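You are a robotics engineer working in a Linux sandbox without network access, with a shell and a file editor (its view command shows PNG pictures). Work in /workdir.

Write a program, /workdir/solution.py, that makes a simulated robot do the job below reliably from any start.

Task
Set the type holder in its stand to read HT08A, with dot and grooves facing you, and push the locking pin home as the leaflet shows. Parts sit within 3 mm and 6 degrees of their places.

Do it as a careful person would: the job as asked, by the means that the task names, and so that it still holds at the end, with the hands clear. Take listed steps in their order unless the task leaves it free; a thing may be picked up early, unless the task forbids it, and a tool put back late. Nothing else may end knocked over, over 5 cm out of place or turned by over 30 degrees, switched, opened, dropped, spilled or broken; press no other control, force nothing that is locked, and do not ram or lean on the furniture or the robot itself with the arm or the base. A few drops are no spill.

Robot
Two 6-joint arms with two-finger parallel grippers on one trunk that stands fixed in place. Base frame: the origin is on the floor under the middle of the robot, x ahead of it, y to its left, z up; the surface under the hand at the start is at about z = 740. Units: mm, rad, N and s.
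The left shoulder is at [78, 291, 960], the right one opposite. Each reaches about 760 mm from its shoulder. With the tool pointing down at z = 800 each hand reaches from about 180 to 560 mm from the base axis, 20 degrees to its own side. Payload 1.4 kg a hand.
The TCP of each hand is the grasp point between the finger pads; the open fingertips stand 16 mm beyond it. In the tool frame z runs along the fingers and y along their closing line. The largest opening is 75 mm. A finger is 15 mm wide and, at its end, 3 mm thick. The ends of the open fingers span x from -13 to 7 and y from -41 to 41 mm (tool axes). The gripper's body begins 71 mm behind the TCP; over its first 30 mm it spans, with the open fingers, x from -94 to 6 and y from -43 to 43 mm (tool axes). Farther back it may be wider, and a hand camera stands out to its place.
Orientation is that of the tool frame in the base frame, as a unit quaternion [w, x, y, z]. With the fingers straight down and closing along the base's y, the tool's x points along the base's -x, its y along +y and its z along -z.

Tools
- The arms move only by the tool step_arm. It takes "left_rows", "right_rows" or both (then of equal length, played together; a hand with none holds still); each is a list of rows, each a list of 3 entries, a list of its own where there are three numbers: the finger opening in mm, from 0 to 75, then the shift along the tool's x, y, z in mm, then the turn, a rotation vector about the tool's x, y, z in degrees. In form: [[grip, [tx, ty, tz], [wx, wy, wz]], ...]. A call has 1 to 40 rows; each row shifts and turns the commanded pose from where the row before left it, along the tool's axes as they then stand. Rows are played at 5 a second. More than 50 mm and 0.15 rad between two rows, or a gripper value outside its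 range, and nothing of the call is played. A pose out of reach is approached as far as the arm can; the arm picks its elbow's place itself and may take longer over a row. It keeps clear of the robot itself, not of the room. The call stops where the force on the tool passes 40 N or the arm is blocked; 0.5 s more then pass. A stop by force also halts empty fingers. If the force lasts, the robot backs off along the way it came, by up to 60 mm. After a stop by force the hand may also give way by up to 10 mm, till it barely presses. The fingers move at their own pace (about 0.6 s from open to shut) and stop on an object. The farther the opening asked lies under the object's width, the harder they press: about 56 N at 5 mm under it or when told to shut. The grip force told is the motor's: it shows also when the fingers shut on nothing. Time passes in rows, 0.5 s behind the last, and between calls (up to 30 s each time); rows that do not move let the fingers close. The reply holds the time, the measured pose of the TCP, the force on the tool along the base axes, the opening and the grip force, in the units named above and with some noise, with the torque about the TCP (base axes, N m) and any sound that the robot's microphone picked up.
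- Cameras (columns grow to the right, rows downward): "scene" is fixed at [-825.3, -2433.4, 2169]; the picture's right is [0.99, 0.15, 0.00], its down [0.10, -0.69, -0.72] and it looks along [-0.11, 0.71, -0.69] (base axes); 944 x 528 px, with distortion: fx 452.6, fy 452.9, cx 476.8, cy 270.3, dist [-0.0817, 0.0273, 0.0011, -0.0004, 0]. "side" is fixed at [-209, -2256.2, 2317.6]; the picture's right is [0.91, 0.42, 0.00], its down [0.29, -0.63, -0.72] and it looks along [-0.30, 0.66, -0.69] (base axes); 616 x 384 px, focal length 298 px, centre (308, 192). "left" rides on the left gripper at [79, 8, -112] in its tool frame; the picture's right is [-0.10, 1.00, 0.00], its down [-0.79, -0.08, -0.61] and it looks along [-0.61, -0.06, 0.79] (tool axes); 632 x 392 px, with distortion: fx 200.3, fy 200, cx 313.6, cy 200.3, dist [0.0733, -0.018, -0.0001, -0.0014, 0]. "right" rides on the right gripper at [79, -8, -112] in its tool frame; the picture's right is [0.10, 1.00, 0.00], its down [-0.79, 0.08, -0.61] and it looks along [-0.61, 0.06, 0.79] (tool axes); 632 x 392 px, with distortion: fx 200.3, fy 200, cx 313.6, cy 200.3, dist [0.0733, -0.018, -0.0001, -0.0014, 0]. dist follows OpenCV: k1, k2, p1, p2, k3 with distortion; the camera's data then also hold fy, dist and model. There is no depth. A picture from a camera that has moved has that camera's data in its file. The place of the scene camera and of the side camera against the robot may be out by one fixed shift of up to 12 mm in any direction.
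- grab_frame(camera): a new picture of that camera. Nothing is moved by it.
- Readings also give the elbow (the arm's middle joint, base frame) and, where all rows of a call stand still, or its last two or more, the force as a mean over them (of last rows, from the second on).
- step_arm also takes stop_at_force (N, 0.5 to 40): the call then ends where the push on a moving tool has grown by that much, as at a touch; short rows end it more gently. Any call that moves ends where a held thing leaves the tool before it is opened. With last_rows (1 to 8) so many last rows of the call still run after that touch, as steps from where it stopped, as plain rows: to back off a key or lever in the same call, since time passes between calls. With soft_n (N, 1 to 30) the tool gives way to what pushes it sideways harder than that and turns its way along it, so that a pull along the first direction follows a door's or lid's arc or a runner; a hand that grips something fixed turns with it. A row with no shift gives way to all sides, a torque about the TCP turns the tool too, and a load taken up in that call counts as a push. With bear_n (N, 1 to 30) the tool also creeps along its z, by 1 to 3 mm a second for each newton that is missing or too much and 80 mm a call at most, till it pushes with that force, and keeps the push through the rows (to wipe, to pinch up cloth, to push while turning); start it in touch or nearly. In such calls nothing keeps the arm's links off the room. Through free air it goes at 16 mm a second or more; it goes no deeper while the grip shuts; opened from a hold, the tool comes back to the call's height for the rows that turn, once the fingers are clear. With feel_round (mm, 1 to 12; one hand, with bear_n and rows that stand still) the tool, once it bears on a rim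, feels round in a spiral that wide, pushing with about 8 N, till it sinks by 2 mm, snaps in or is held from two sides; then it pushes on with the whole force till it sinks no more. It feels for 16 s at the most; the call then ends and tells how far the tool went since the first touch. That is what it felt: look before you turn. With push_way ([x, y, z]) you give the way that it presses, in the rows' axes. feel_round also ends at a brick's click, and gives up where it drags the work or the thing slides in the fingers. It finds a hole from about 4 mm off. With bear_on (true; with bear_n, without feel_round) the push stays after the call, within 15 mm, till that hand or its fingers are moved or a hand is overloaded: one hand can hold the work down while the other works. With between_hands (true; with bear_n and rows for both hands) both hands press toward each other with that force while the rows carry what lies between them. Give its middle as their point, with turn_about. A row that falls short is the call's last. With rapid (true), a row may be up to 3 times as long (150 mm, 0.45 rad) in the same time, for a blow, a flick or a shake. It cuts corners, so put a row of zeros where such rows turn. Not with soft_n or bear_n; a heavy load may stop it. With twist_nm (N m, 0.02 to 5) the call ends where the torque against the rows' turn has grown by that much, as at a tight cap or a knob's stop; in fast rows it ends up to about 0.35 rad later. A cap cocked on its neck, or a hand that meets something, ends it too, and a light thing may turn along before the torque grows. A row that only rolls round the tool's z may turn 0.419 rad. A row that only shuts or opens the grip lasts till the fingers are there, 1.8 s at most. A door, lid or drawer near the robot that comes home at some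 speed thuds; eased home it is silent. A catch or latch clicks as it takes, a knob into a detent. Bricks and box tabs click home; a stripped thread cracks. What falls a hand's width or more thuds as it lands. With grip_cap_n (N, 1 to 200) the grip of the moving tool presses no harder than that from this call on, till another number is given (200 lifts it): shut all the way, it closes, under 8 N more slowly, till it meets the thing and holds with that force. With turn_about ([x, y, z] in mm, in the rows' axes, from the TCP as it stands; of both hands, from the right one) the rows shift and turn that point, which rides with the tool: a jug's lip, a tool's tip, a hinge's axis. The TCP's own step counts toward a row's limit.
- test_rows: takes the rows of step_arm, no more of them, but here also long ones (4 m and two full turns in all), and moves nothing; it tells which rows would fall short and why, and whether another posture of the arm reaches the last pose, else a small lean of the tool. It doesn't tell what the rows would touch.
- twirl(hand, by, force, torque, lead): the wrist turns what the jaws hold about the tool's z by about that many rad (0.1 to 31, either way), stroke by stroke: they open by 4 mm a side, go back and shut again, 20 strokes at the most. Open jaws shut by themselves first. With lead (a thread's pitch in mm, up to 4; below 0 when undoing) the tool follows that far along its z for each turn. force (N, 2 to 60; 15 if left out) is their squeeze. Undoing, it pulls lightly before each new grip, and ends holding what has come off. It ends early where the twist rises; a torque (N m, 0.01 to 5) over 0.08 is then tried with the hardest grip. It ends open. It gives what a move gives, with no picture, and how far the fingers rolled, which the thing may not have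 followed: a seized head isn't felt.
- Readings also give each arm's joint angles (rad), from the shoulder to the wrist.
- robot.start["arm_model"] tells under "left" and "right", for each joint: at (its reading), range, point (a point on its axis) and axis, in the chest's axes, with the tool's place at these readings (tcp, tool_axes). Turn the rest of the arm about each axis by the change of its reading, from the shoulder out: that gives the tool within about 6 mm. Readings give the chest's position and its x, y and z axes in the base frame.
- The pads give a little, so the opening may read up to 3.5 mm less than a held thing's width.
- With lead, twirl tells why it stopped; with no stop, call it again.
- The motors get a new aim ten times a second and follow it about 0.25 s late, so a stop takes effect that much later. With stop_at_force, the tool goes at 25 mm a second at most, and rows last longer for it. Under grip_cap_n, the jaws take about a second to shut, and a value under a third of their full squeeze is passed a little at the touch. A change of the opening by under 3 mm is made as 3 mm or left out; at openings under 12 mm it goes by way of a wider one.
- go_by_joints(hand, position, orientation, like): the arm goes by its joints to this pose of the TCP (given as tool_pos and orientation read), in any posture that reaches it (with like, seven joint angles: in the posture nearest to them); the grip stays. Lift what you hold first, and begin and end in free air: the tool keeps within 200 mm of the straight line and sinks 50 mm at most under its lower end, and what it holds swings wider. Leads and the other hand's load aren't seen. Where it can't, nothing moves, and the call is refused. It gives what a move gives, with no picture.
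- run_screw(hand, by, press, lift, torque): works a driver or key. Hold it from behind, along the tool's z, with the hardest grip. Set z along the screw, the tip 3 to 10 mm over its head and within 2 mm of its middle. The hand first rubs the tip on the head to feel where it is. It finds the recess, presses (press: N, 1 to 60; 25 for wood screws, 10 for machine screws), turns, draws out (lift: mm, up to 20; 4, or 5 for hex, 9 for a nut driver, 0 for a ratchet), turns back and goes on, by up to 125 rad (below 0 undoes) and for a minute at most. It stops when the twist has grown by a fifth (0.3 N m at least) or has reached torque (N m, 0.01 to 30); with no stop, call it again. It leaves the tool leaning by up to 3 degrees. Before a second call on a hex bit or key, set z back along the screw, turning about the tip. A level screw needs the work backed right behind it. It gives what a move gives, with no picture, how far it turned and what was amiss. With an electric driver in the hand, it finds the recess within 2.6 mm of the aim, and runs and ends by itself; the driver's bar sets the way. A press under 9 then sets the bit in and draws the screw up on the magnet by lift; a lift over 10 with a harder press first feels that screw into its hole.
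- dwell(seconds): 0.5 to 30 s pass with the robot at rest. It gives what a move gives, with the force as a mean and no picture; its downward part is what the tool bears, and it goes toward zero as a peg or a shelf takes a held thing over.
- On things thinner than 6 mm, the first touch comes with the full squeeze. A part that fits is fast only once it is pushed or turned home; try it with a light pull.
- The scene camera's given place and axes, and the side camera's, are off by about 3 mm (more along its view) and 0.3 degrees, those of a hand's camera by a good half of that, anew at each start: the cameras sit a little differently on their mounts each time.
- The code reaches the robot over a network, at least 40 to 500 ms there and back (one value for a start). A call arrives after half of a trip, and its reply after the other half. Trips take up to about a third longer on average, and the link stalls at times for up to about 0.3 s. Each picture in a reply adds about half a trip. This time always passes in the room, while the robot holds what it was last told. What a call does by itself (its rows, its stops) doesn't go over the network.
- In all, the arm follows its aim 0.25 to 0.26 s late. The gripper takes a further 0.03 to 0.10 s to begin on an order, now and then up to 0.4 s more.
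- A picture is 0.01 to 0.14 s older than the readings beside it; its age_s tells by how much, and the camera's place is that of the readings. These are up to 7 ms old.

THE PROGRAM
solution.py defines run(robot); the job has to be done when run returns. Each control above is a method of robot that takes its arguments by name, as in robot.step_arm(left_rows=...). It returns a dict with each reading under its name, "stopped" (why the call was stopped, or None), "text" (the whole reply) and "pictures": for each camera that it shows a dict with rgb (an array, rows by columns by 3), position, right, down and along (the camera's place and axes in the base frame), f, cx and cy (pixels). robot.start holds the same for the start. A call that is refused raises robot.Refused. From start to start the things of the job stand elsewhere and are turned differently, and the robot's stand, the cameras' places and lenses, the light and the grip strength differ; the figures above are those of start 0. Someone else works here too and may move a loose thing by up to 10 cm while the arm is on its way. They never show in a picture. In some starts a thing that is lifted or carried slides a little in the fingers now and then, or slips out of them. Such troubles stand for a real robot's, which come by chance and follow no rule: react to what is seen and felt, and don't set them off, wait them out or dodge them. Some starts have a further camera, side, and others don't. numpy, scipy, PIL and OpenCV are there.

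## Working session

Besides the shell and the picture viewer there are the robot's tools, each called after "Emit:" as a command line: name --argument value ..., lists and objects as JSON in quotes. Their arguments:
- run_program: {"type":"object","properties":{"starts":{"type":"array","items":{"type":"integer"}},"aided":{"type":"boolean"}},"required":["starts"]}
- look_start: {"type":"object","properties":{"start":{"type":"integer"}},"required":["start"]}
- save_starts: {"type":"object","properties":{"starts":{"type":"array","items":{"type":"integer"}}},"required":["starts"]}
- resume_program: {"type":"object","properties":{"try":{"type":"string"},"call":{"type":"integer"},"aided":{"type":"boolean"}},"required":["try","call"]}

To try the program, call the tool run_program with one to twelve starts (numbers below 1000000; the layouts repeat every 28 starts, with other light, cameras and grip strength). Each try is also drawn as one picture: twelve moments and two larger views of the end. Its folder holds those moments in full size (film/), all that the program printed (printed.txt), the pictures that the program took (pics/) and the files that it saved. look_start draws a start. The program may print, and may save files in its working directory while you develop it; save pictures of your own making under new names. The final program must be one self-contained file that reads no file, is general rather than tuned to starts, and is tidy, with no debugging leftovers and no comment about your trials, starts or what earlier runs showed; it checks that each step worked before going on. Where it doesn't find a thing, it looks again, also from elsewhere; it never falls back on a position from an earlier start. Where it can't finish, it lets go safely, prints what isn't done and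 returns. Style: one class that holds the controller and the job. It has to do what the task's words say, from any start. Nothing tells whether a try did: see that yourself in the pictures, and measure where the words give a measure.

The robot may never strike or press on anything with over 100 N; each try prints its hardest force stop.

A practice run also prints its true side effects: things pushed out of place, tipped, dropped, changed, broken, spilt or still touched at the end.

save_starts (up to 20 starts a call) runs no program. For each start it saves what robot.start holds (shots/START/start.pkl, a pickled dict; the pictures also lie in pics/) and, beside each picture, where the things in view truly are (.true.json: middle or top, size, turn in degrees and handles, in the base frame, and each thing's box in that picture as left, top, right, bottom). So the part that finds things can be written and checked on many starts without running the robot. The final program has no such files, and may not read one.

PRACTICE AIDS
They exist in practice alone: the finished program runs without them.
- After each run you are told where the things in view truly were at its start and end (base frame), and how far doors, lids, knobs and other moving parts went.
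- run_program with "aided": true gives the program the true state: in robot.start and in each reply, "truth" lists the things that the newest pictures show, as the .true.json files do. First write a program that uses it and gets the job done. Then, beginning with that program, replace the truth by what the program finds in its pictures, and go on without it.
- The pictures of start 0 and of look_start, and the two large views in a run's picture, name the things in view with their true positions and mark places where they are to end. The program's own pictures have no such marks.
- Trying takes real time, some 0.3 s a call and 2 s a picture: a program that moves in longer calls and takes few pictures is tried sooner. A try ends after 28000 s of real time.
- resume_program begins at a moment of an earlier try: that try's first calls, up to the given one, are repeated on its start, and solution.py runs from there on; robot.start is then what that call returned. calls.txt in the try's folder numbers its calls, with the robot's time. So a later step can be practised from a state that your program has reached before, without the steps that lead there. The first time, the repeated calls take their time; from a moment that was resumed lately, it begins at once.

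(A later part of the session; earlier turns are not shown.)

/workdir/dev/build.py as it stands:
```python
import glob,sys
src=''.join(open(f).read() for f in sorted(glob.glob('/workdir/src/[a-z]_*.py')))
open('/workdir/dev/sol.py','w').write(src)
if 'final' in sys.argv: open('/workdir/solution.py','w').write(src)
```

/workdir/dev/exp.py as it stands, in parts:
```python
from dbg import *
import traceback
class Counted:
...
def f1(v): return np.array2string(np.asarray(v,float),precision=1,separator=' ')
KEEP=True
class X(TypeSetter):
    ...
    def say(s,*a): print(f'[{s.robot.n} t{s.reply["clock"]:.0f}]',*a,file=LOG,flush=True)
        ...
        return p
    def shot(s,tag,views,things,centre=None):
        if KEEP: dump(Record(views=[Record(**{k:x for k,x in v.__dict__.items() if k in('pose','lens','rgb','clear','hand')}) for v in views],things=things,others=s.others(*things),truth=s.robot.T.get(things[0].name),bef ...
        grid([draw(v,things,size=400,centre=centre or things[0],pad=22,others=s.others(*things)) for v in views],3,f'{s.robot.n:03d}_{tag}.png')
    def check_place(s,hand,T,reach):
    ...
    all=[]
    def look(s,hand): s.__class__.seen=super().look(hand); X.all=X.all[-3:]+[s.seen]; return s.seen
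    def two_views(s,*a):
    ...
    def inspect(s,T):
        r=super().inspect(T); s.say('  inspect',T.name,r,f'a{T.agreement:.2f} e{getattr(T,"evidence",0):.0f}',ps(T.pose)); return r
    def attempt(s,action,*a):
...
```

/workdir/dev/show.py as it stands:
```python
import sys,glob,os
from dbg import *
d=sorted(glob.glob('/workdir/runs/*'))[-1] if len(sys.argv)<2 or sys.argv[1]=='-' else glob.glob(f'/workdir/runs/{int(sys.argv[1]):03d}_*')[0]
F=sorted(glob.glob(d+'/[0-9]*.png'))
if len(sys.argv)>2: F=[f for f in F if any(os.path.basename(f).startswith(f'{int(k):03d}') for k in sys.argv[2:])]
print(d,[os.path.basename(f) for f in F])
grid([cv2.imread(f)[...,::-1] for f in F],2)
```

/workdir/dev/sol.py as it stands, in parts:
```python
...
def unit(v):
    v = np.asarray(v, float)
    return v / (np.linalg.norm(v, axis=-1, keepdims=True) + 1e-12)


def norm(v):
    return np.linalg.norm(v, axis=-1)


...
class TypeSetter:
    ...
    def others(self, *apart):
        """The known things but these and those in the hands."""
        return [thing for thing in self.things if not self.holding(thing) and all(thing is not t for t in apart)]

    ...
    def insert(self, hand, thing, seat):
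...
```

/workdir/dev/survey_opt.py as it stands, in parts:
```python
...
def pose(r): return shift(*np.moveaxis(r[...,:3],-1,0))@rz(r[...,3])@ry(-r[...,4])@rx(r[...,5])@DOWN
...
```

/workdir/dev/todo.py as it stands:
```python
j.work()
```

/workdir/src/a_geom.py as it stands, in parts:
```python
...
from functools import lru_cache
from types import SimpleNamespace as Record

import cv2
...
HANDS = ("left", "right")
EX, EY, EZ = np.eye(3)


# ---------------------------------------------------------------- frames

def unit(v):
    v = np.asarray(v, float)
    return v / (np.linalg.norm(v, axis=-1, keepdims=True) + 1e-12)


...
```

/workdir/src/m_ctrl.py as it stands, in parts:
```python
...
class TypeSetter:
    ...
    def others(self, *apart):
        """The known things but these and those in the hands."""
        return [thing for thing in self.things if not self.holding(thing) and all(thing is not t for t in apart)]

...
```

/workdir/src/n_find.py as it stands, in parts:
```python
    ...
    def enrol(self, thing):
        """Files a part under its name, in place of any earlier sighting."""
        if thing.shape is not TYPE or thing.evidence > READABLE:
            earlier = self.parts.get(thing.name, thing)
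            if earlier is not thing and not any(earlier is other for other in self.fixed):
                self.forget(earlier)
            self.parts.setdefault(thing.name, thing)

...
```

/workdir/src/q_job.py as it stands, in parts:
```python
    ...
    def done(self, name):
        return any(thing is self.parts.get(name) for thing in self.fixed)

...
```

Emit:
run_program --starts '[0]'

```text
start 0: the program ran to its end; ended at 127 s after 43 calls; force stops 0; side effects: none; picture: runs/047_start0/film.png
truly, at the start (base frame, mm): type holder middle [586.0, -46.0, 773.0], turned 29.0 degrees; figure eight type middle [448.0, -76.0, 761.0], turned -37.0 degrees; letter a type middle [449.0, 29.0, 761.0], turned -125.0 degrees; letter h type middle [608.0, 45.0, 761.0], turned -44.0 degrees; figure zero type middle [478.0, 304.0, 761.0], turned -77.0 degrees; letter t type middle [473.0, 182.0, 761.0], turned 168.0 degrees; locking pin middle [393.0, -143.0, 745.0], turned -24.0 degrees; letter v type middle [367.0, 169.0, 767.0], turned -90.0 degrees; letter x type middle [367.0, 77.0, 767.0], turned -90.0 degrees; pin rest middle [369.0, -63.0, 752.0], turned -59.0 degrees; letter m type middle [413.0, 123.0, 767.0], turned -90.0 degrees; type block middle [390.0, 100.0, 748.0], turned -90.0 degrees; medium collet middle [365.0, -265.0, 760.0], turned -90.0 degrees; chuck body middle [455.0, -268.0, 779.0], turned -90.0 degrees; small collet middle [365.0, -330.0, 760.0], turned -90.0 degrees; chuck body middle [525.0, -268.0, 779.0], turned -90.0 degrees
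truly, at the end (base frame, mm): type holder middle [586.0, -46.0, 773.0], turned 29.0 degrees; figure eight type middle [448.0, -76.0, 761.0], turned -37.0 degrees; letter a type middle [449.0, 29.0, 761.0], turned -125.0 degrees; letter h type middle [608.0, 45.0, 761.0], turned -44.0 degrees; figure zero type middle [478.0, 304.0, 761.0], turned -77.0 degrees; letter t type middle [473.0, 182.0, 761.0], turned 168.0 degrees; locking pin middle [393.0, -143.0, 745.0], turned -24.0 degrees; large collet middle [365.0, -395.0, 760.0], turned -90.0 degrees; small collet middle [365.0, -330.0, 760.0], turned -90.0 degrees; medium collet middle [365.0, -265.0, 760.0], turned -90.0 degrees; knurled nut middle [370.0, -475.0, 752.0], turned -90.0 degrees; chuck body middle [455.0, -268.0, 779.0], turned -90.0 degrees; letter v type middle [367.0, 169.0, 767.0], turned -90.0 degrees; chuck body middle [525.0, -268.0, 779.0], turned -90.0 degrees; chuck block middle [525.0, -268.0, 755.0], turned -90.0 degrees; letter m type middle [413.0, 123.0, 767.0], turned -90.0 degrees
```

```bash
cd /workdir; ./L | head -50; ls runs/047*
```

```text
runs/047_start0
[42 t96] stock holder:0.68 pin:0.66 V:0.70 8:0.74 T:0.69 X:0.70 A:0.67 M:0.66 0:0.67 H:0.72 unread 0 stand [532.71  40.02 740.95] [ -0.21   0.11 -91.01]
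[42 t96] == CK holder
[42 t96] !!!! EXC
Traceback (most recent call last):
  File "/workdir/dev/exp.py", line 81, in logged
    try: return action(*a)
  File "/workdir/dev/exp.py", line 19, in advance
    s.ck(name); return super().advance(name)
  File "/workdir/dev/sol.py", line 2116, in advance
    blockers = self.loose_near(thing.shape, home, 38 if name == "holder" else 8, thing)
  File "/workdir/dev/sol.py", line 2075, in loose_near
    things = [thing for thing in self.others(apart, *self.fixed) if thing.shape in (TYPE, HOLDER, PIN)]
ValueError: operands could not be broadcast together with shapes (104,5,3) (84,5,3) 
[42 t96] == CK holder
[42 t96] !!!! EXC
Traceback (most recent call last):
  File "/workdir/dev/exp.py", line 81, in logged
    try: return action(*a)
  File "/workdir/dev/exp.py", line 19, in advance
    s.ck(name); return super().advance(name)
  File "/workdir/dev/sol.py", line 2116, in advance
    blockers = self.loose_near(thing.shape, home, 38 if name == "holder" else 8, thing)
  File "/workdir/dev/sol.py", line 2075, in loose_near
    things = [thing for thing in self.others(apart, *self.fixed) if thing.shape in (TYPE, HOLDER, PIN)]
ValueError: operands could not be broadcast together with shapes (104,5,3) (84,5,3) 
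[42 t96] == CK holder
[42 t96] !!!! EXC
Traceback (most recent call last):
  File "/workdir/dev/exp.py", line 81, in logged
    try: return action(*a)
  File "/workdir/dev/exp.py", line 19, in advance
    s.ck(name); return super().advance(name)
  File "/workdir/dev/sol.py", line 2116, in advance
    blockers = self.loose_near(thing.shape, home, 38 if name == "holder" else 8, thing)
  File "/workdir/dev/sol.py", line 2075, in loose_near
    things = [thing for thing in self.others(apart, *self.fixed) if thing.shape in (TYPE, HOLDER, PIN)]
ValueError: operands could not be broadcast together with shapes (104,5,3) (84,5,3) 
[42 t96] == CK holder
[42 t96] !!!! EXC
Traceback (most recent call last):
  File "/workdir/dev/exp.py", line 81, in logged
    try: return action(*a)
  File "/workdir/dev/exp.py", line 19, in advance
    s.ck(name); return super().advance(name)
  File "/workdir/dev/sol.py", line 2116, in advance
    blockers = self.loose_near(thing.shape, home, 38 if name == "holder" else 8, thing)
  File "/workdir/dev/sol.py", line 2075, in loose_near
    things = [thing for thing in self.others(apart, *self.fixed) if thing.shape in (TYPE, HOLDER, PIN)]
ValueError: operands could not be broadcast together with shapes (104,5,3) (84,5,3) 
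calls.txt
film
film.png
log.txt
pics
printed.txt
prints.txt
solution.py
```

```bash
cd /workdir; python3 - <<'E'
import re
def sub(f,a,b,n=1):
    s=open('src/'+f).read(); assert a in s,(f,a); open('src/'+f,'w').write(s.replace(a,b))
sub('a_geom.py','from types import SimpleNamespace as Record\n','')
sub('a_geom.py','EX, EY, EZ = np.eye(3)\n','''EX, EY, EZ = np.eye(3)


class Record:
    """Named values that belong together."""

    def __init__(self, **values):
        vars(self).update(values)
''')
sub('m_ctrl.py','all(thing is not t for t in apart)','thing not in apart')
sub('n_find.py','not any(earlier is other for other in self.fixed)','earlier not in self.fixed')
sub('q_job.py','any(thing is self.parts.get(name) for thing in self.fixed)','self.parts.get(name) in self.fixed')
E
cat > dev/sub.py <<'E'
def sub(f,a,b):
    p='/workdir/src/'+f if '/' not in f else f
    s=open(p).read(); assert s.count(a)==1,(f,a,s.count(a)); open(p,'w').write(s.replace(a,b))
E
sed -i 's/^KEEP=True/KEEP=False/' dev/exp.py; python3 dev/build.py; rm -f dev/ck/stock*.pkl
```

```text
(no output)
```

Emit:
run_program --starts '[0]'

```text
start 0: the program ran to its end; ended at 931 s after 489 calls; force stops 0; side effects: none; picture: runs/048_start0/film.png
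truly, at the start (base frame, mm): type holder middle [586.0, -46.0, 773.0], turned 29.0 degrees; figure eight type middle [448.0, -76.0, 761.0], turned -37.0 degrees; letter a type middle [449.0, 29.0, 761.0], turned -125.0 degrees; letter h type middle [608.0, 45.0, 761.0], turned -44.0 degrees; figure zero type middle [478.0, 304.0, 761.0], turned -77.0 degrees; letter t type middle [473.0, 182.0, 761.0], turned 168.0 degrees; locking pin middle [393.0, -143.0, 745.0], turned -24.0 degrees; letter v type middle [367.0, 169.0, 767.0], turned -90.0 degrees; letter x type middle [367.0, 77.0, 767.0], turned -90.0 degrees; pin rest middle [369.0, -63.0, 752.0], turned -59.0 degrees; letter m type middle [413.0, 123.0, 767.0], turned -90.0 degrees; type block middle [390.0, 100.0, 748.0], turned -90.0 degrees; medium collet middle [365.0, -265.0, 760.0], turned -90.0 degrees; chuck body middle [455.0, -268.0, 779.0], turned -90.0 degrees; small collet middle [365.0, -330.0, 760.0], turned -90.0 degrees; chuck body middle [525.0, -268.0, 779.0], turned -90.0 degrees
truly, at the end (base frame, mm): type holder middle [520.0, 51.0, 784.0], turned -90.0 degrees; figure eight type middle [520.0, 34.0, 818.0], turned -90.0 degrees; letter a type middle [520.0, 17.0, 818.0], turned -90.0 degrees; letter h type middle [520.0, 85.0, 818.0], turned -91.0 degrees; figure zero type middle [519.0, 51.0, 818.0], turned -90.0 degrees; letter t type middle [520.0, 67.0, 818.0], turned -90.0 degrees; locking pin middle [513.0, 39.0, 805.0], turned -90.0 degrees; small collet middle [365.0, -330.0, 760.0], turned -90.0 degrees; large collet middle [365.0, -395.0, 760.0], turned -90.0 degrees; medium collet middle [365.0, -265.0, 760.0], turned -90.0 degrees; knurled nut middle [370.0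, -475.0, 752.0], turned -90.0 degrees; chuck body middle [455.0, -268.0, 779.0], turned -90.0 degrees; letter v type middle [367.0, 169.0, 767.0], turned -90.0 degrees; chuck body middle [525.0, -268.0, 779.0], turned -90.0 degrees; chuck block middle [525.0, -268.0, 755.0], turned -90.0 degrees; letter m type middle [413.0, 123.0, 767.0], turned -90.0 degrees
```

```bash
cd /workdir; ./L | cut -c1-170
```

```text
runs/048_start0
[42 t96] stock holder:0.70 pin:0.66 V:0.70 8:0.74 T:0.69 X:0.69 A:0.67 0:0.70? M:0.66 H:0.71 unread 0 stand [532.81  40.18 740.83] [ -0.23   0.14 -91.13]
[42 t96] == CK holder
[42 t96] plan holder right c19.6 o43 [  0.    0.  -18.5] x[-0.9  0.  -0.5] z[ 0.5  0.  -0.9] rest [ 320. -200.  807.] [  0.   0. -45.]
[44 t130]   place a0.73 n177 [-1.1 -1.3 -0.5  0.1  0.1 -0.5]
[46 t132]   place a0.78 n177 [ 0.1 -0.1 -0.1 -0.1  0.2  0. ]
[61 t158]   grip w27.0 a0.54 anch [0.0, 0.0] slip [-1.2 -0.3  0.2 -0.2  1.1 -0.2] corr [ 0.2  0.1 -0.5  0.  -0.1 -0.1]
[69 t171] == CK holder
[69 t171] plan holder left c6.2 o43 [ 0.   0.  -9.5] x[-0.9  0.  -0.5] z[ 0.5  0.  -0.9] low [-0. -9. -0.]
[74 t179]   place a0.36 n177 [-7.9 -0.1  0.3 -0.6 -0.5  0.2]
[76 t181]   place a0.43 n177 [-4.   2.   0.2  0.2  0.3 -0.2]
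[92 t205]   grip w27.0 a0.51 anch [0.51, 0.54] slip [-12.3   0.2   3.8   0.3   1.2  -0.1] corr [ 2.9  1.4 -1.7 -0.   0.4 -0.3]
[95 t208]   grip w27.0 a0.64 anch [0.4, 0.49] slip [-0.5  0.2  0.3 -0.2 -0.4  0.1] corr [-0.   0.3 -0.7 -0.5 -0.1  0.3]
[106 t231]   lead True [-0.9 -0.8 -5.5]-3 [2.6 -3.6 -4.4]-1 [0.3 -0.7 -8.4]-4 [-0.8 -1.3 -17.6]-6 [-0.5 -1.6 -39.9]4
[114 t248]   seat a0.68 [0.4, 0.49] [ 0.9 -0.1 -0.8  0.  -0.5  0. ] 
[114 t248] == CK H
[114 t248] plan H left c6.7 o30 [ 0.  0. 11.] x[-0.8  0.  -0.6] z[ 0.6  0.  -0.8] low [ 7. -7.  0.]
[116 t253]   place a0.60 n90 [-2.8  1.3 -0.1 -0.5  0.6 -1.4]
[118 t255]   place a0.42 n90 [ 0.4  0.1 -0.  -0.1  0.1 -0.9]
[133 t278]   grip w13.3 a0.34 anch [0.61, 0.64] slip [-3.8  0.4  6.2  0.2  0.  -0. ] corr [-2.1  3.7 -3.1 -0.  -0.2  0.3]
[138 t284]   grip w13.3 a0.36 anch [0.61, 0.61] slip [-0.2  0.1  1.2  0.2 -0.2 -0.1] corr [-1.   2.4 -1.8  0.4 -0.4 -0. ]
[149 t306]   lead True [-3.  0.7 -6.6]5 [3.2 -0.8 -7.3]1 [1.7 -0.4 -13.5]0 [1.6 -0.5 -15.6]1 [1.9 -1.7 -23.7]2
[157 t322]   seat a0.56 [0.46, 0.59] [ 0.4  0.2  1.  -0.5  1.6 -0.4] 
[157 t322] == CK T
[157 t322] plan T left c8.0 o30 [-0. -3. 18.] x[-0.  -0.9 -0.3] z[ 0.   0.3 -0.9] low [ 7. -7.  0.]
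[159 t328]   place a0.63 n106 [-2.1  1.8 -0.2 -0.1  0.5 -1.5]
[161 t330]   place a0.68 n106 [ 1.  -1.2 -0.2 -0.1  0.4 -0.5]
[176 t357]   grip w13.0 a0.66 anch [0.67, 0.46] slip [-2.3  0.4 -1.   0.  -0.7  0.6] corr [-1.8 -2.3  0.1  0.3  0.7  0.5]
[179 t359]   grip w13.0 a0.61 anch [0.61, 0.52] slip [ 0.1  0.2 -0.8  0.1 -0.1  0.2] corr [-2.  -2.   0.5  0.3  0.4  0.3]
[180 t363] == CK T
[180 t363] plan T left c14.1 oinf [ 0.53 -4.16 15.62] x[ 0.  -0.9 -0.3] z[-0.   0.3 -0.9] rest [380.  300.  761.5] [0. 0. 0.]
[186 t377]   grip w13.0 a0.61 anch [0.0, 0.0] slip [ 0.3 -0.2 -1.  -0.2  0.6  0. ] corr [ 0.5 -0.6 -0.4 -0.1 -0.   0. ]
[196 t393] == CK T
[196 t393] plan T left c6.0 o30 [ 3.  0. 15.] x[-0.9  0.  -0.5] z[ 0.5  0.  -0.9] low [ 7. -7.  0.]
[199 t399]   place a0.70 n84 [-2.4  2.7 -0.3 -0.1 -0.2 -0.1]
[201 t401]   place a0.69 n84 [ 1.6 -0.6 -0.2  0.  -0.2 -0.4]
[215 t426]   grip w13.0 a0.67 anch [0.56, 0.64] slip [ 1.1  0.3  0.7  0.5  0.9 -0.7] corr [-0.4  3.9 -1.1  0.8 -0.3  0.2]
[218 t428]   grip w13.0 a0.62 anch [0.52, 0.62] slip [ 0.5  0.4 -0.5 -0.4  0.4  0.2] corr [-1.9  3.6 -1.4  0.7 -0.5  0.1]
[227 t446]   lead False [-4.2 3.8 -2.1]1 [4.4 -4.4 1.4]-1 [5. -3.7 1.4]5
[228 t449] !! the type T didn't go in
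[229 t452] == CK T
[229 t452] plan T left c2.9 oinf [ 3.87 -0.88 16.1 ] x[-0.9  0.  -0.5] z[ 0.5  0.  -0.9] low [ 7. -7.  0.]
[233 t456]   grip w13.0 a0.71 anch [0.57, 0.64] slip [-0.6 -0.3  0.8  0.4  0.5 -0.1] corr [-0.4  4.2 -1.2  1.  -0.5  0. ]
[236 t459]   grip w13.0 a0.59 anch [0.52, 0.61] slip [ 0.6  0.1 -0.6  0.2  0.2  0.4] corr [-0.6  4.1 -1.4  0.6 -0.3  0.1]
[247 t482]   lead True [-1.9 0.9 -2.1]2 [3.3 -2. -4.5]-1 [1.  0.7 -4.3]-2 [-0.5 -0.7 -12.1]3 [2.1 -1. -20. ]8
[255 t498]   seat a0.52 [0.48, 0.6] [ 0.4 -0.3  0.9 -0.3  0.8  0.3] 
[255 t498] == CK 0
[257 t502]   inspect 0 True a0.45 e126 [495.99 298.15 761.37] [  0.5    0.71 -77.21]
[257 t502] plan 0 left c8.1 o30 [-0. -3. 18.] x[-0.  -0.9 -0.3] z[ 0.   0.3 -0.9] low [ 7. -7.  0.]
[259 t506]   place a0.64 n126 [ 0.8  1.  -0.2 -0.1 -0.  -0.5]
[261 t508]   place a0.59 n126 [-2.5 -1.6 -0.3 -0.1  0.  -2.4]
[276 t533]   grip w13.0 a0.63 anch [0.61, 0.43] slip [-1.7  0.3  0.3  0.9 -0.1  0.2] corr [-1.8 -0.1  2.   0.   0.9  0.5]
[279 t536]   grip w13.0 a0.55 anch [0.55, 0.46] slip [-0.2 -0.   0.   0.4  0.1  0.1] corr [-4.2 -0.3  0.1 -0.1  0.1  0.2]
[290 t557]   lead True [-3.5 2.6 -4.1]3 [3.1 0. -3.4]-3 [1.  0.5 -9.1]-1 [0.5  0.8 -14.7]0 [-0.5  1.7 -12. ]-1
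[299 t571]   seat a0.58 [0.54, 0.59] [ 0.8  0.4 -0.9  0.2  2.8 -0.3] 
[299 t571] == CK 8
[299 t571] plan 8 left c6.3 o30 [ 3.  0. 15.] x[-0.9  0.  -0.5] z[ 0.5  0.  -0.9] low [ 7. -7.  0.]
[301 t575]   place a0.78 n118 [ 1.4 -1.3 -0.  -0.4  0.3 -1.5]
[303 t578]   place a0.74 n118 [-0.9 -1.  -0.1 -0.1  0.3 -1.5]
[318 t603]   grip w13.0 a0.45 anch [0.52, 0.48] slip [ 0.7  0.3 -2.9  0.7 -4.2  0. ] corr [-2.3  5.2 -2.1  0.7  0.3 -0.1]
[319 t606] == CK 8
[319 t606] plan 8 left c14.4 oinf [ 5.99 -0.41 12.46] x[-0.9 -0.  -0.4] z[ 0.4  0.  -0.9] rest [440.  300.  761.5] [ 0.  0. 45.]
[324 t620]   grip w13.0 a0.40 anch [0.0, 0.0] slip [-0.8  0.1  1.1  0.1  3.9  0. ] corr [ 0.  -0.8 -0.1 -0.1  0.  -0. ]
[334 t636] == CK 8
[334 t636] plan 8 left c6.2 o30 [ 3.  0. 15.] x[-0.9  0.  -0.5] z[ 0.5  0.  -0.9] low [ 7. -7.  0.]
[336 t638]   place a0.69 n118 [-3.4 -1.4 -0.5  0.1 -0.5 -0.1]
[338 t640]   place a0.72 n118 [ 1.6  0.2 -0.4  0.1 -0.3 -0.1]
[354 t668]   grip w13.3 a0.57 anch [0.55, 0.46] slip [-0.7  0.4 -0.4  0.5 -0.8  0.1] corr [-1.8  5.6 -2.3  0.5  0.1 -0.1]
[357 t671]   grip w13.3 a0.44 anch [0.45, 0.48] slip [ 0.9  0.1 -0.9  0.1  0.8 -0.2] corr [-0.5  5.4 -0.2  0.3  0.5  0. ]
[368 t693]   lead True [-2.3 2.6 -2.5]0 [4.7 0.2 1.7]-2 [1.6 1.2 -8.5]-1 [2.4 -0.7 -12.2]7 [2.1 -1.5 -17.1]16
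[377 t710]   seat a0.48 [0.49, 0.47] [ 0.1  0.1  1.5 -0.3  0.3  0.1] 
[377 t710] == CK A
[377 t710] plan A right c7.6 o30 [ 3. -0. 15.] x[ 0.8 -0.  -0.6] z[-0.6  0.  -0.8] low [ 7. -7.  0.]
[380 t723]   place a0.62 n90 [ 0.3  1.  -0.3  0.6  0.3  0.7]
[382 t725]   place a0.66 n89 [-0.7 -1.5 -0.7  0.4  0.2  0.3]
[396 t749]   grip w13.0 a0.63 anch [0.54, 0.47] slip [-3.8 -0.2  2.9  0.2  2.3  0.1] corr [ 2.  -4.4 -3.6 -0.5 -0.6  0.6]
[399 t751]   grip w13.0 a0.20 anch [0.5, 0.44] slip [ 0.6  0.  -0.9 -0.2 -0.3 -0. ] corr [-0.6 -2.  -0.7 -0.7 -0.8  0.4]
[406 t769]   lead True [-2.1 1.3 -2.1]4 [0.1 -0.3 -2.8]-1 [0. -1. -7.]-1 [0.1 -1.1 -12.2]5 [-1.9 -1.7 -20.9]8
[415 t786]   seat a0.60 [0.48, 0.51] [ 0.1  0.2  0.5  0.4  1.4 -0.8] 
[415 t786] == CK pin
[415 t786] plan pin right c21.1 o30 [9. 0. 4.] x[-1.  0.  0.] z[-0.  0. -1.] rest [ 491.53 -131.53  747.66] [  0.   -2.9 135. ]
[417 t791]   place a0.65 n130 [ 0.8 -0.1 -0.1 -0.  -0.1  0. ]
[419 t794]   place a0.49 n130 [-0.3  1.5 -0.3 -0.  -0.  -0.4]
[426 t812]   ONE VIEW
[426 t812]   grip w12.5 a0.49 anch [0.0] slip [-5.2  0.1  5.4 -0.  -1.6  0.1] corr [ 0.2  0.2 -0.3 -0.1 -0.2  0.1]
[432 t824] == CK pin
[432 t824] plan pin right c9.2 o30 [12. -0.  2.] x[ 0.9 -0.  -0.5] z[-0.5  0.  -0.9] low [0. 0. 0.]
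[434 t832]   place a0.65 n128 [ 5.  -3.6  0.   0.1  0.1 -0.2]
[436 t835]   place a0.64 n126 [ 0.8 -1.6 -0.3  0.1  0.1 -0.4]
[450 t862]   grip w12.2 a0.38 anch [0.56, 0.5] slip [-4.4 -0.2  3.  -0.2 -0.7 -0.3] corr [-1.5 -1.  -1.1 -0.3 -0.   0.3]
[453 t864]   grip w12.2 a0.31 anch [0.51, 0.5] slip [ 0.2 -0.4 -0.8 -0.1 -0.3 -0.1] corr [-0.9 -1.4 -0.4 -0.4 -0.   0.4]
[473 t899]   bore True calls 19 [  0.4  -0.3 -19.6]
[481 t913]   drive calls 8 [ -2.5  -2.2 -99.9]
[488 t924]   seat a0.76 [0.46, 0.53] [ 0.5  0.3 -0.9  1.1 -0.   1.1] 
[489 t930] end 388
```

View /workdir/runs/048_start0/film.png

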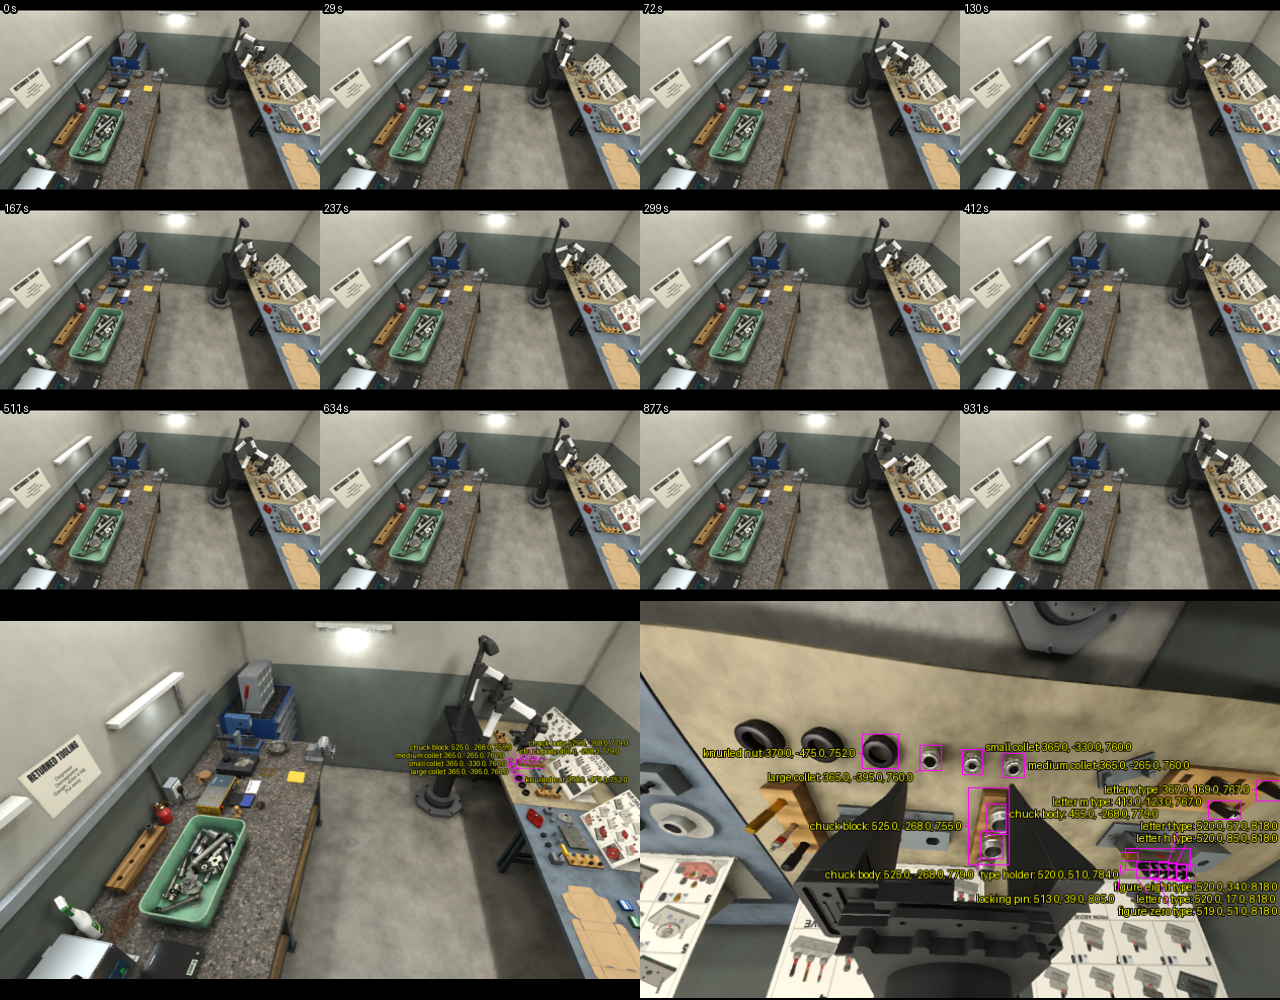

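Emit:
run_program --starts '[3,6,8,4]'

```text
start 3: the program ran to its end; ended at 954 s after 446 calls; force stops 0; side effects: none; picture: runs/049_start3/film.png
truly, at the start (base frame, mm): type holder middle [529.0, -64.0, 753.0], turned -164.0 degrees; figure eight type middle [425.0, 176.0, 761.0], turned -149.0 degrees; letter a type middle [237.0, 75.0, 761.0], turned -122.0 degrees; letter h type middle [467.0, -162.0, 761.0], turned -128.0 degrees; figure zero type middle [311.0, -4.0, 761.0], turned -44.0 degrees; letter t type middle [411.0, 254.0, 761.0], turned -173.0 degrees; locking pin middle [413.0, -54.0, 745.0], turned 121.0 degrees; letter v type middle [317.0, 169.0, 767.0], turned -90.0 degrees; letter m type middle [363.0, 123.0, 767.0], turned -90.0 degrees; letter x type middle [317.0, 77.0, 767.0], turned -90.0 degrees; large collet middle [315.0, -395.0, 760.0], turned -90.0 degrees; knurled nut middle [320.0, -475.0, 752.0], turned -90.0 degrees; type block middle [340.0, 100.0, 748.0], turned -90.0 degrees; small collet middle [315.0, -330.0, 760.0], turned -90.0 degrees; medium collet middle [315.0, -265.0, 760.0], turned -90.0 degrees; chuck body middle [405.0, -268.0, 779.0], turned -90.0 degrees
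truly, at the end (base frame, mm): type holder middle [470.0, 50.0, 784.0], turned -90.0 degrees; figure eight type middle [470.0, 34.0, 818.0], turned -90.0 degrees; letter a type middle [470.0, 16.0, 818.0], turned -90.0 degrees; letter h type middle [470.0, 84.0, 818.0], turned -91.0 degrees; figure zero type middle [470.0, 50.0, 818.0], turned -90.0 degrees; letter t type middle [470.0, 67.0, 818.0], turned -91.0 degrees; locking pin middle [462.0, 39.0, 805.0], turned -90.0 degrees; large collet middle [315.0, -395.0, 760.0], turned -90.0 degrees; small collet middle [315.0, -330.0, 760.0], turned -90.0 degrees; medium collet middle [315.0, -265.0, 760.0], turned -90.0 degrees; chuck body middle [405.0, -268.0, 779.0], turned -90.0 degrees; knurled nut middle [320.0, -475.0, 752.0], turned -90.0 degrees; letter v type middle [317.0, 169.0, 767.0], turned -90.0 degrees; chuck body middle [475.0, -268.0, 779.0], turned -90.0 degrees; chuck block middle [475.0, -268.0, 755.0], turned -90.0 degrees; letter m type middle [363.0, 123.0, 767.0], turned -90.0 degrees
/workdir/dev/exp.py:29: UserWarning: Gimbal lock detected. Setting third angle to zero since it is not possible to uniquely determine all angles.
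  if p: s.say('plan',T.name,p.hand,f'c{p.cost:.1f} o{p.opening:.0f}',gdesc(p.grasp),f'low {f1(p.seat.low)}' if p.seat else 'rest '+ps(p.rest))

start 6: the program ran to its end; ended at 1468 s after 575 calls; force stops 0; side effects: none; picture: runs/049_start6/film.png
truly, at the start (base frame, mm): type holder middle [499.0, 287.0, 773.0], turned -123.0 degrees; figure eight type middle [327.0, -25.0, 761.0], turned -159.0 degrees; letter a type middle [433.0, 144.0, 747.0], turned -177.0 degrees; letter h type middle [201.0, -5.0, 761.0], turned 40.0 degrees; figure zero type middle [380.0, -48.0, 761.0], turned 103.0 degrees; letter t type middle [520.0, -16.0, 761.0], turned 25.0 degrees; locking pin middle [369.0, 150.0, 745.0], turned 78.0 degrees; large collet middle [265.0, -395.0, 760.0], turned -90.0 degrees; letter v type middle [267.0, 169.0, 767.0], turned -90.0 degrees; small collet middle [265.0, -330.0, 760.0], turned -90.0 degrees; letter m type middle [313.0, 123.0, 767.0], turned -90.0 degrees; knurled nut middle [270.0, -475.0, 752.0], turned -90.0 degrees; chuck body middle [355.0, -268.0, 779.0], turned -90.0 degrees; medium collet middle [265.0, -265.0, 760.0], turned -90.0 degrees; letter x type middle [267.0, 77.0, 767.0], turned -90.0 degrees; type block middle [290.0, 100.0, 748.0], turned -90.0 degrees
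truly, at the end (base frame, mm): type holder middle [420.0, 50.0, 784.0], turned -90.0 degrees; figure eight type middle [419.0, 32.0, 818.0], turned -91.0 degrees; letter a type middle [335.0, 302.0, 747.0], turned 45.0 degrees; letter h type middle [420.0, 84.0, 818.0], turned -90.0 degrees; figure zero type middle [419.0, 49.0, 818.0], turned -90.0 degrees; letter t type middle [420.0, 67.0, 818.0], turned -92.0 degrees; locking pin middle [369.0, 150.0, 745.0], turned 78.0 degrees; large collet middle [265.0, -395.0, 760.0], turned -90.0 degrees; small collet middle [265.0, -330.0, 760.0], turned -90.0 degrees; chuck body middle [355.0, -268.0, 779.0], turned -90.0 degrees; medium collet middle [265.0, -265.0, 760.0], turned -90.0 degrees; knurled nut middle [270.0, -475.0, 752.0], turned -90.0 degrees; chuck body middle [425.0, -268.0, 779.0], turned -90.0 degrees; letter v type middle [267.0, 169.0, 767.0], turned -90.0 degrees; chuck block middle [425.0, -268.0, 755.0], turned -90.0 degrees; chuck body middle [495.0, -268.0, 779.0], turned -90.0 degrees

start 8: the program ran to its end; ended at 628 s after 299 calls; force stops 0; side effects: none; picture: runs/049_start8/film.png
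truly, at the start (base frame, mm): type holder middle [492.0, 332.0, 773.0], turned 169.0 degrees; figure eight type middle [583.0, 167.0, 747.0], turned -179.0 degrees; letter a type middle [485.0, -152.0, 761.0], turned -39.0 degrees; letter h type middle [466.0, -38.0, 761.0], turned -68.0 degrees; figure zero type middle [605.0, 185.0, 761.0], turned -119.0 degrees; letter t type middle [511.0, 162.0, 769.0], turned -125.0 degrees; locking pin middle [395.0, 71.0, 759.0], turned 80.0 degrees; large collet middle [365.0, -345.0, 760.0], turned -90.0 degrees; knurled nut middle [370.0, -425.0, 752.0], turned -90.0 degrees; letter v type middle [383.0, 226.0, 767.0], turned -99.0 degrees; small collet middle [365.0, -280.0, 760.0], turned -90.0 degrees; letter x type middle [368.0, 135.0, 767.0], turned -99.0 degrees; letter m type middle [421.0, 173.0, 767.0], turned -99.0 degrees; type block middle [395.0, 154.0, 748.0], turned -99.0 degrees; medium collet middle [365.0, -215.0, 760.0], turned -90.0 degrees; chuck body middle [455.0, -218.0, 779.0], turned -90.0 degrees
truly, at the end (base frame, mm): type holder middle [520.0, 101.0, 784.0], turned -90.0 degrees; figure eight type middle [583.0, 167.0, 747.0], turned -179.0 degrees; letter a type middle [485.0, -152.0, 761.0], turned -39.0 degrees; letter h type middle [520.0, 135.0, 818.0], turned -90.0 degrees; figure zero type middle [520.0, 101.0, 818.0], turned -89.0 degrees; letter t type middle [520.0, 117.0, 818.0], turned -91.0 degrees; locking pin middle [395.0, 71.0, 759.0], turned 80.0 degrees; large collet middle [365.0, -345.0, 760.0], turned -90.0 degrees; small collet middle [365.0, -280.0, 760.0], turned -90.0 degrees; knurled nut middle [370.0, -425.0, 752.0], turned -90.0 degrees; letter v type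 middle [383.0, 226.0, 767.0], turned -99.0 degrees; medium collet middle [365.0, -215.0, 760.0], turned -90.0 degrees; chuck body middle [455.0, -218.0, 779.0], turned -90.0 degrees; letter m type middle [421.0, 173.0, 767.0], turned -99.0 degrees; letter x type middle [368.0, 135.0, 767.0], turned -99.0 degrees; type block middle [395.0, 154.0, 748.0], turned -99.0 degrees

start 4: the program ran to its end; ended at 940 s after 426 calls; force stops 0; side effects: none; picture: runs/049_start4/film.png
truly, at the start (base frame, mm): type holder middle [495.0, 139.0, 769.0], turned -1.0 degrees; figure eight type middle [408.0, 163.0, 761.0], turned -159.0 degrees; letter a type middle [367.0, 309.0, 761.0], turned 154.0 degrees; letter h type middle [402.0, 39.0, 761.0], turned 37.0 degrees; figure zero type middle [248.0, -54.0, 761.0], turned 136.0 degrees; letter t type middle [303.0, 220.0, 761.0], turned -42.0 degrees; locking pin middle [483.0, -65.0, 745.0], turned -171.0 degrees; letter v type middle [317.0, 169.0, 767.0], turned -90.0 degrees; pin rest middle [350.0, -95.0, 752.0], turned -90.0 degrees; letter m type middle [363.0, 123.0, 767.0], turned -90.0 degrees; letter x type middle [317.0, 77.0, 767.0], turned -90.0 degrees; type block middle [340.0, 100.0, 748.0], turned -90.0 degrees; medium collet middle [315.0, -265.0, 760.0], turned -90.0 degrees; chuck body middle [405.0, -268.0, 779.0], turned -90.0 degrees; holder block middle [500.0, 201.0, 759.0], turned -91.0 degrees; small collet middle [315.0, -330.0, 760.0], turned -90.0 degrees
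truly, at the end (base frame, mm): type holder middle [470.0, 51.0, 784.0], turned -90.0 degrees; figure eight type middle [470.0, 34.0, 818.0], turned -90.0 degrees; letter a type middle [470.0, 17.0, 818.0], turned -90.0 degrees; letter h type middle [470.0, 85.0, 818.0], turned -90.0 degrees; figure zero type middle [470.0, 51.0, 818.0], turned -90.0 degrees; letter t type middle [470.0, 68.0, 818.0], turned -90.0 degrees; locking pin middle [462.0, 40.0, 805.0], turned -90.0 degrees; large collet middle [315.0, -395.0, 760.0], turned -90.0 degrees; small collet middle [315.0, -330.0, 760.0], turned -90.0 degrees; medium collet middle [315.0, -265.0, 760.0], turned -90.0 degrees; chuck body middle [405.0, -268.0, 779.0], turned -90.0 degrees; knurled nut middle [320.0, -475.0, 752.0], turned -90.0 degrees; letter v type middle [317.0, 169.0, 767.0], turned -90.0 degrees; chuck body middle [475.0, -268.0, 779.0], turned -90.0 degrees; chuck block middle [475.0, -268.0, 755.0], turned -90.0 degrees; letter m type middle [363.0, 123.0, 767.0], turned -90.0 degrees
/workdir/dev/exp.py:29: UserWarning: Gimbal lock detected. Setting third angle to zero since it is not possible to uniquely determine all angles.
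  if p: s.say('plan',T.name,p.hand,f'c{p.cost:.1f} o{p.opening:.0f}',gdesc(p.grasp),f'low {f1(p.seat.low)}' if p.seat else 'rest '+ps(p.rest))
```

```bash
cd /workdir; cat > L <<'E'
#!/bin/bash
# L start [regex] [run]
cd /workdir; d=$(ls -d runs/${3:-}*_start$1 | tail -1); echo $d; cut -c1-175 $d/log.txt | grep -v '^ *[~^]*$' | grep -E "${2:-.}"
E
sed -i 's/^import traceback/import traceback,warnings; warnings.filterwarnings("ignore","Gimbal")/' dev/exp.py
sed -i "s#d=sorted(glob.glob('/workdir/runs/\*'))\[-1\] if.*#d=sorted(glob.glob('/workdir/runs/*_start'+sys.argv[1]))[-1]#" dev/show.py
for s in 3 4; do ./L $s 'stock|!!|rest|NONE|False|find|inspect|end|ONE'; done; ./L 6 'stock|!!|rest|NONE|False|find|inspect|end|ONE'| head -40;  ./L 8 'stock|!!|rest|NONE|False|find|inspect|end|ONE' | head -14
```

```text
runs/049_start3
[42 t101] stock holder:0.69 pin:0.71 H:0.75 V:0.81 T:0.84 8:0.75 M:0.74 X:0.78 0:0.74 A:0.72 unread 0 stand [468.5   41.64 740.58] [ -0.04   0.05 -90.48]
[42 t101] plan holder left c32.3 o43 [ 36.   -6.  -13.5] x[-0.9 -0.5  0. ] z[-0.5  0.9 -0. ] rest [ 280. -180.  787.] [135. -90.   0.]
[45 t142] !! the holder is not where it was
[58 t175]   find holder [ 547.22 -159.18  752.18] [ -89.66    0.27 -168.28] unread 0
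[58 t175] plan holder right c37.2 o43 [ 28.    0.  -13.5] x[0.8 0.6 0. ] z[-0.6  0.8  0. ] rest [ 540. -100.  787.] [  0. -90.   0.]
[82 t229] plan holder right c19.3 o43 [-15.    0.  -18.5] x[-0.8  0.   0.6] z[-0.6  0.  -0.8] rest [ 540. -100.  807.] [  0.   0. -90.]
[184 t428]   lead False [0.2 -5.5 -4.2]3 [6.7 10. -3.1]6 [7.1 8.5 -2.2]10
[185 t431] !! the type H didn't go in
[232 t522] plan T left c12.2 oinf [-0.46 -1.29 15.25] x[ 0.  -1.  -0.2] z[ 0.   0.2 -1. ] rest [380.  300.  761.5] [  0.   0. -45.]
[446 t954] end 457
runs/049_start4
[42 t105] stock holder:0.55 pin:0.64 V:0.66 T:0.58 0:0.74 A:0.68 X:0.66 8:0.59 M:0.58 H:0.63 unread 1 stand [467.89  47.86 739.04] [  0.07   0.04 -89.98]
[42 t105] plan holder left c32.8 o35 [-36.    0.  -13.5] x[-0.8  0.6 -0. ] z[ 0.6  0.8 -0. ] rest [300. 360. 787.] [-0. 90.  0.]
[53 t161]   ONE VIEW
[182 t428] !! the left arm stopped short: out of reach
[204 t473] plan 0 left c12.7 oinf [ 0.5  -2.22 14.65] x[ 0.  -0.9 -0.3] z[-0.   0.3 -0.9] rest [460.  320.  761.5] [0. 0. 0.]
[249 t568]   lead False [1.6 4.2 -2.3]1 [2.6 -0.6 -2.5]0 [2.2 -1. -1.6]9
[250 t570] !! the type 0 didn't go in
[317 t712] plan A left c13.7 o30 [0. 3. 0.] x[0. 1. 0.] z[ 0.  0. -1.] rest [380.  300.  761.5] [ 0.  0. 45.]
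[332 t749]   ONE VIEW
[426 t939] end 449
runs/049_start6
[42 t108] stock holder:0.53 pin:0.57 8:0.65 T:0.67 V:0.71 0:0.69 X:0.67 M:0.63 H:0.51 unread 1 stand [423.78  50.36 738.2 ] [ -0.11  -0.24 -90.01]
[79 t219] plan H left c16.4 o30 [ 0.  0. 18.] x[-0.9  0.   0.3] z[-0.3  0.  -0.9] rest [300.  300.  761.5] [0. 0. 0.]
[245 t576] plan 8 right c11.5 oinf [ 0.58 -0.31  8.18] x[ 1.  -0.  -0.1] z[-0.1  0.  -1. ] rest [ 440.  -120.   761.5] [   0.    0. -135.]
[312 t724]   inspect A False a0.44 e9 [436.52 144.38 746.99] [  89.39    0.4  -177.1 ]
[312 t724]   find A False unread 1
[312 t724] plan A left c8.2 o30 [0. 3. 0.] x[ 0.   0.2 -1. ] z[-0.  -1.  -0.2] rest [340. 300. 747.] [ 90.   0. 135.]
[325 t758]   ONE VIEW
[332 t772]   find A False unread 1
[342 t805]   inspect A False a0.47 e14 [339.14 299.87 746.63] [ 90.04  -1.03 136.93]
[342 t805]   find A False unread 1
[342 t805] plan A left c7.3 o30 [0. 3. 0.] x[-0. -0. -1.] z[-0. -1.  0.] rest [340. 300. 747.] [90.  0. 90.]
[357 t834]   ONE VIEW
[366 t851]   find A False unread 1
[370 t860]   inspect A False a0.23 e9 [339.55 300.26 747.34] [90.26  0.07 87.58]
[370 t860]   find A False unread 0
[380 t880]   find A False unread 0
[414 t977]   find A False unread 0
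[450 t1086]   find A False unread 1
[460 t1129]   inspect A False a0.42 e6 [335.96 297.06 742.16] [90.66 -1.02 83.58]
[460 t1129]   find A False unread 1
[460 t1129] plan NONE A [335.96 297.06 742.16] [90.66 -1.02 83.58]
[460 t1129] !! no way to grip the type A
[470 t1162]   inspect A False a0.41 e15 [335.88 296.67 743.39] [87.08 -0.65 83.86]
[470 t1162]   find A False unread 1
[470 t1162] plan A left c7.8 o30 [0. 3. 6.] x[-0. -0. -1.] z[-0. -1.  0.] rest [340. 300. 747.] [90.  0. 45.]
[482 t1188]   ONE VIEW
[487 t1200]   find A False unread 1
[491 t1210]   inspect A False a0.27 e16 [339.4  299.51 747.07] [90.28 -0.21 44.87]
[491 t1210]   find A False unread 0
[504 t1240]   find A False unread 0
[538 t1343]   find A False unread 0
[574 t1452]   find A False unread 1
[575 t1468] end 614
runs/049_start8
[42 t90] stock holder:0.62 pin:0.62 A:0.75 V:0.77 H:0.84 T:0.65 X:0.73 M:0.67 0:0.61 unread 2 stand [524.55  96.32 740.48] [ -0.12   0.18 -90.49]
[42 t90] plan T left c13.3 o30 [ 3. -0.  0.] x[ 1.  -0.   0.2] z[ 0.2 -0.  -1. ] rest [380.  360.  761.5] [ 0.  0. 90.]
[54 t143]   ONE VIEW
[169 t343]   lead False [-2.5 2. -1.7]5 [2.7 -1.5 -3.7]-2 [5.1 -3.6 0.3]3
[170 t346] !! the type T didn't go in
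[243 t480]   inspect 0 False a0.65 e2 [585.87 163.06 742.66] [135.49  87.41 140.71]
[243 t480]   find 8 False unread 2
[247 t496]   inspect H False a0.02 e0 [552.2  245.73 758.83] [176.61  15.32  -5.5 ]
[247 t496]   find 8 False unread 1
[247 t496] plan NONE 0 [585.87 163.06 742.66] [135.49  87.41 140.71]
[247 t496] !! no way to grip the type 0
[256 t518]   inspect 0 False a0.57 e6 [585.94 162.93 741.  ] [104.78  88.26 109.96]
[256 t518]   find 8 False unread 1
```

```bash
cd /workdir; ./L 6 | grep -B12 -A8 '312 t724.*inspect'; ls runs/049_start6/pics | grep png | awk -F_ '$1>=296 && $1<=345' | tr '\n' ' '; ls dev/ck/run | grep '^6_' | sort -t_ -k2 -n | tr '\n' ' '; cat runs/049_start6/pics/$(ls runs/049_start6/pics | grep json | tail -1) | head -c 600
```

```text
[245 t576] == CK 8
[245 t576] plan 8 right c11.5 oinf [ 0.58 -0.31  8.18] x[ 1.  -0.  -0.1] z[-0.1  0.  -1. ] rest [ 440.  -120.   761.5] [   0.    0. -135.]
[249 t583]   grip w13.3 a0.36 anch [0.0, 0.0] slip [ 0.9 -0.2 -1.9 -0.2 -1.9 -0.2] corr [ 0.4  0.1  0.  -0.  -0.1 -0. ]
[259 t604] == CK 8
[259 t604] plan 8 right c4.2 o30 [ 3. -0. 11.] x[ 1.  -0.  -0.2] z[-0.2  0.  -1. ] low [ 7. -7.  0.]
[261 t607]   place a0.75 n118 [-0.5 -1.8 -0.2  0.6  0.2 -0.3]
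[263 t610]   place a0.74 n118 [ 0.   0.5 -0.2  0.4  0.   1. ]
[273 t627]   grip w13.2 a0.54 anch [0.49, 0.52] slip [ 0.3 -0.2  1.5 -0.4  1.7  0.1] corr [ 4.1  0.2 -0.2 -0.5 -0.   0.2]
[278 t634]   grip w13.2 a0.55 anch [0.46, 0.48] slip [ 0.5  0.1 -0.7 -0.3  0.   0.1] corr [ 4.   0.   0.5 -0.5  0.1  0.2]
[288 t658]   lead True [-1.5 1.2 -1.8]4 [1.6 -1. -4.8]1 [2.4 -2.2 -7.9]-1 [2.1 -1.5 -15.6]0 [1.  -1.1 -18. ]2
[297 t676]   seat a0.63 [0.53, 0.53] [-0.1  0.1  0.4  0.3  0.3 -1.1] 
[297 t676] == CK A
[312 t724]   inspect A False a0.44 e9 [436.52 144.38 746.99] [  89.39    0.4  -177.1 ]
[312 t724]   find A False unread 1
[312 t724] == CK A
[312 t724] plan A left c8.2 o30 [0. 3. 0.] x[ 0.   0.2 -1. ] z[-0.  -1.  -0.2] rest [340. 300. 747.] [ 90.   0. 135.]
[315 t738]   place a0.60 n62 [-0.6 -0.4 -0.1 -0.   0.  -0.2]
[317 t741]   place a0.57 n62 [-0.2  0.5 -0.2 -0.   0.   0.3]
[325 t758]   ONE VIEW
[325 t758]   grip w13.2 a0.48 anch [0.0] slip [-1.7 -0.3  3.6 -0.   1.4  0. ] corr [-0.3  1.  -0.  -0.1 -0.   0. ]
[332 t772]   find A False unread 1
301_right.png 303_right.png 313_right.png 314_left.png 316_right.png 319_left.png 335_right.png 339_right.png 343_right.png 6_108.0.pkl 6_219.3.pkl 6_276.5.pkl 6_363.3.pkl 6_452.1.pkl 6_541.6.pkl 6_575.7.pkl 6_603.8.pkl 6_676.4.pkl 6_724.5.pkl 6_772.2.pkl 6_804.9.pkl 6_851.2.pkl 6_860.2.pkl 6_880.4.pkl 6_977.2.pkl 6_1086.0.pkl 6_1129.4.pkl 6_1162.1.pkl 6_1199.7.pkl 6_1210.1.pkl 6_1240.2.pkl 6_1342.7.pkl {"position": [161.5, 199.9, 1014.8], "right": [-0.6351, 0.6222, -0.4578], "down": [0.0627, 0.6323, 0.7723], "along": [0.7699, 0.4617, -0.4405], "f": 200.3, "cx": 313.6, "cy": 200.3, "fy": 200.0, "dist": [0.0733, -0.018, -0.0001, -0.0014, 0], "model": "radial", "age_s": 0.094}
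```

```bash
cd /workdir; python3 - <<'E'
import sys; sys.path.insert(0,'dev')
from sub import sub
sub('/workdir/dev/exp.py','''        r=super().inspect(T); s.say(''','''        X.log=[]; r=super().inspect(T); V=X.log; X.log=None
        if V:
            s.shot('insp',V,[T],keep=True); s.say('  elev',[int(np.degrees(np.arcsin(unit(v.pose[:3,3]-T.pose[:3,3])[2]))) for v in V],[int(norm(v.pose[:3,3]-T.pose[:3,3])) for v in V])
        s.say(''')
sub('/workdir/dev/exp.py','X.all=X.all[-3:]+[s.seen]; return s.seen','X.all=X.all[-3:]+[s.seen]; X.log is not None and X.log.append(s.seen); return s.seen')
sub('/workdir/dev/exp.py','    all=[]\n','    all=[]; log=None\n')
sub('/workdir/dev/exp.py','def shot(s,tag,views,things,centre=None):\n        if KEEP:','def shot(s,tag,views,things,centre=None,keep=False):\n        if KEEP or keep:')
sub('/workdir/dev/exp.py',"others=s.others(*things)) for v in views],3","others=s.others(*things),dots=tag!='insp',gain=1.6 if tag=='insp' else 1) for v in views],3")
E
echo 'j.advance("A")' > dev/todo.py
```

```text
(no output)
```

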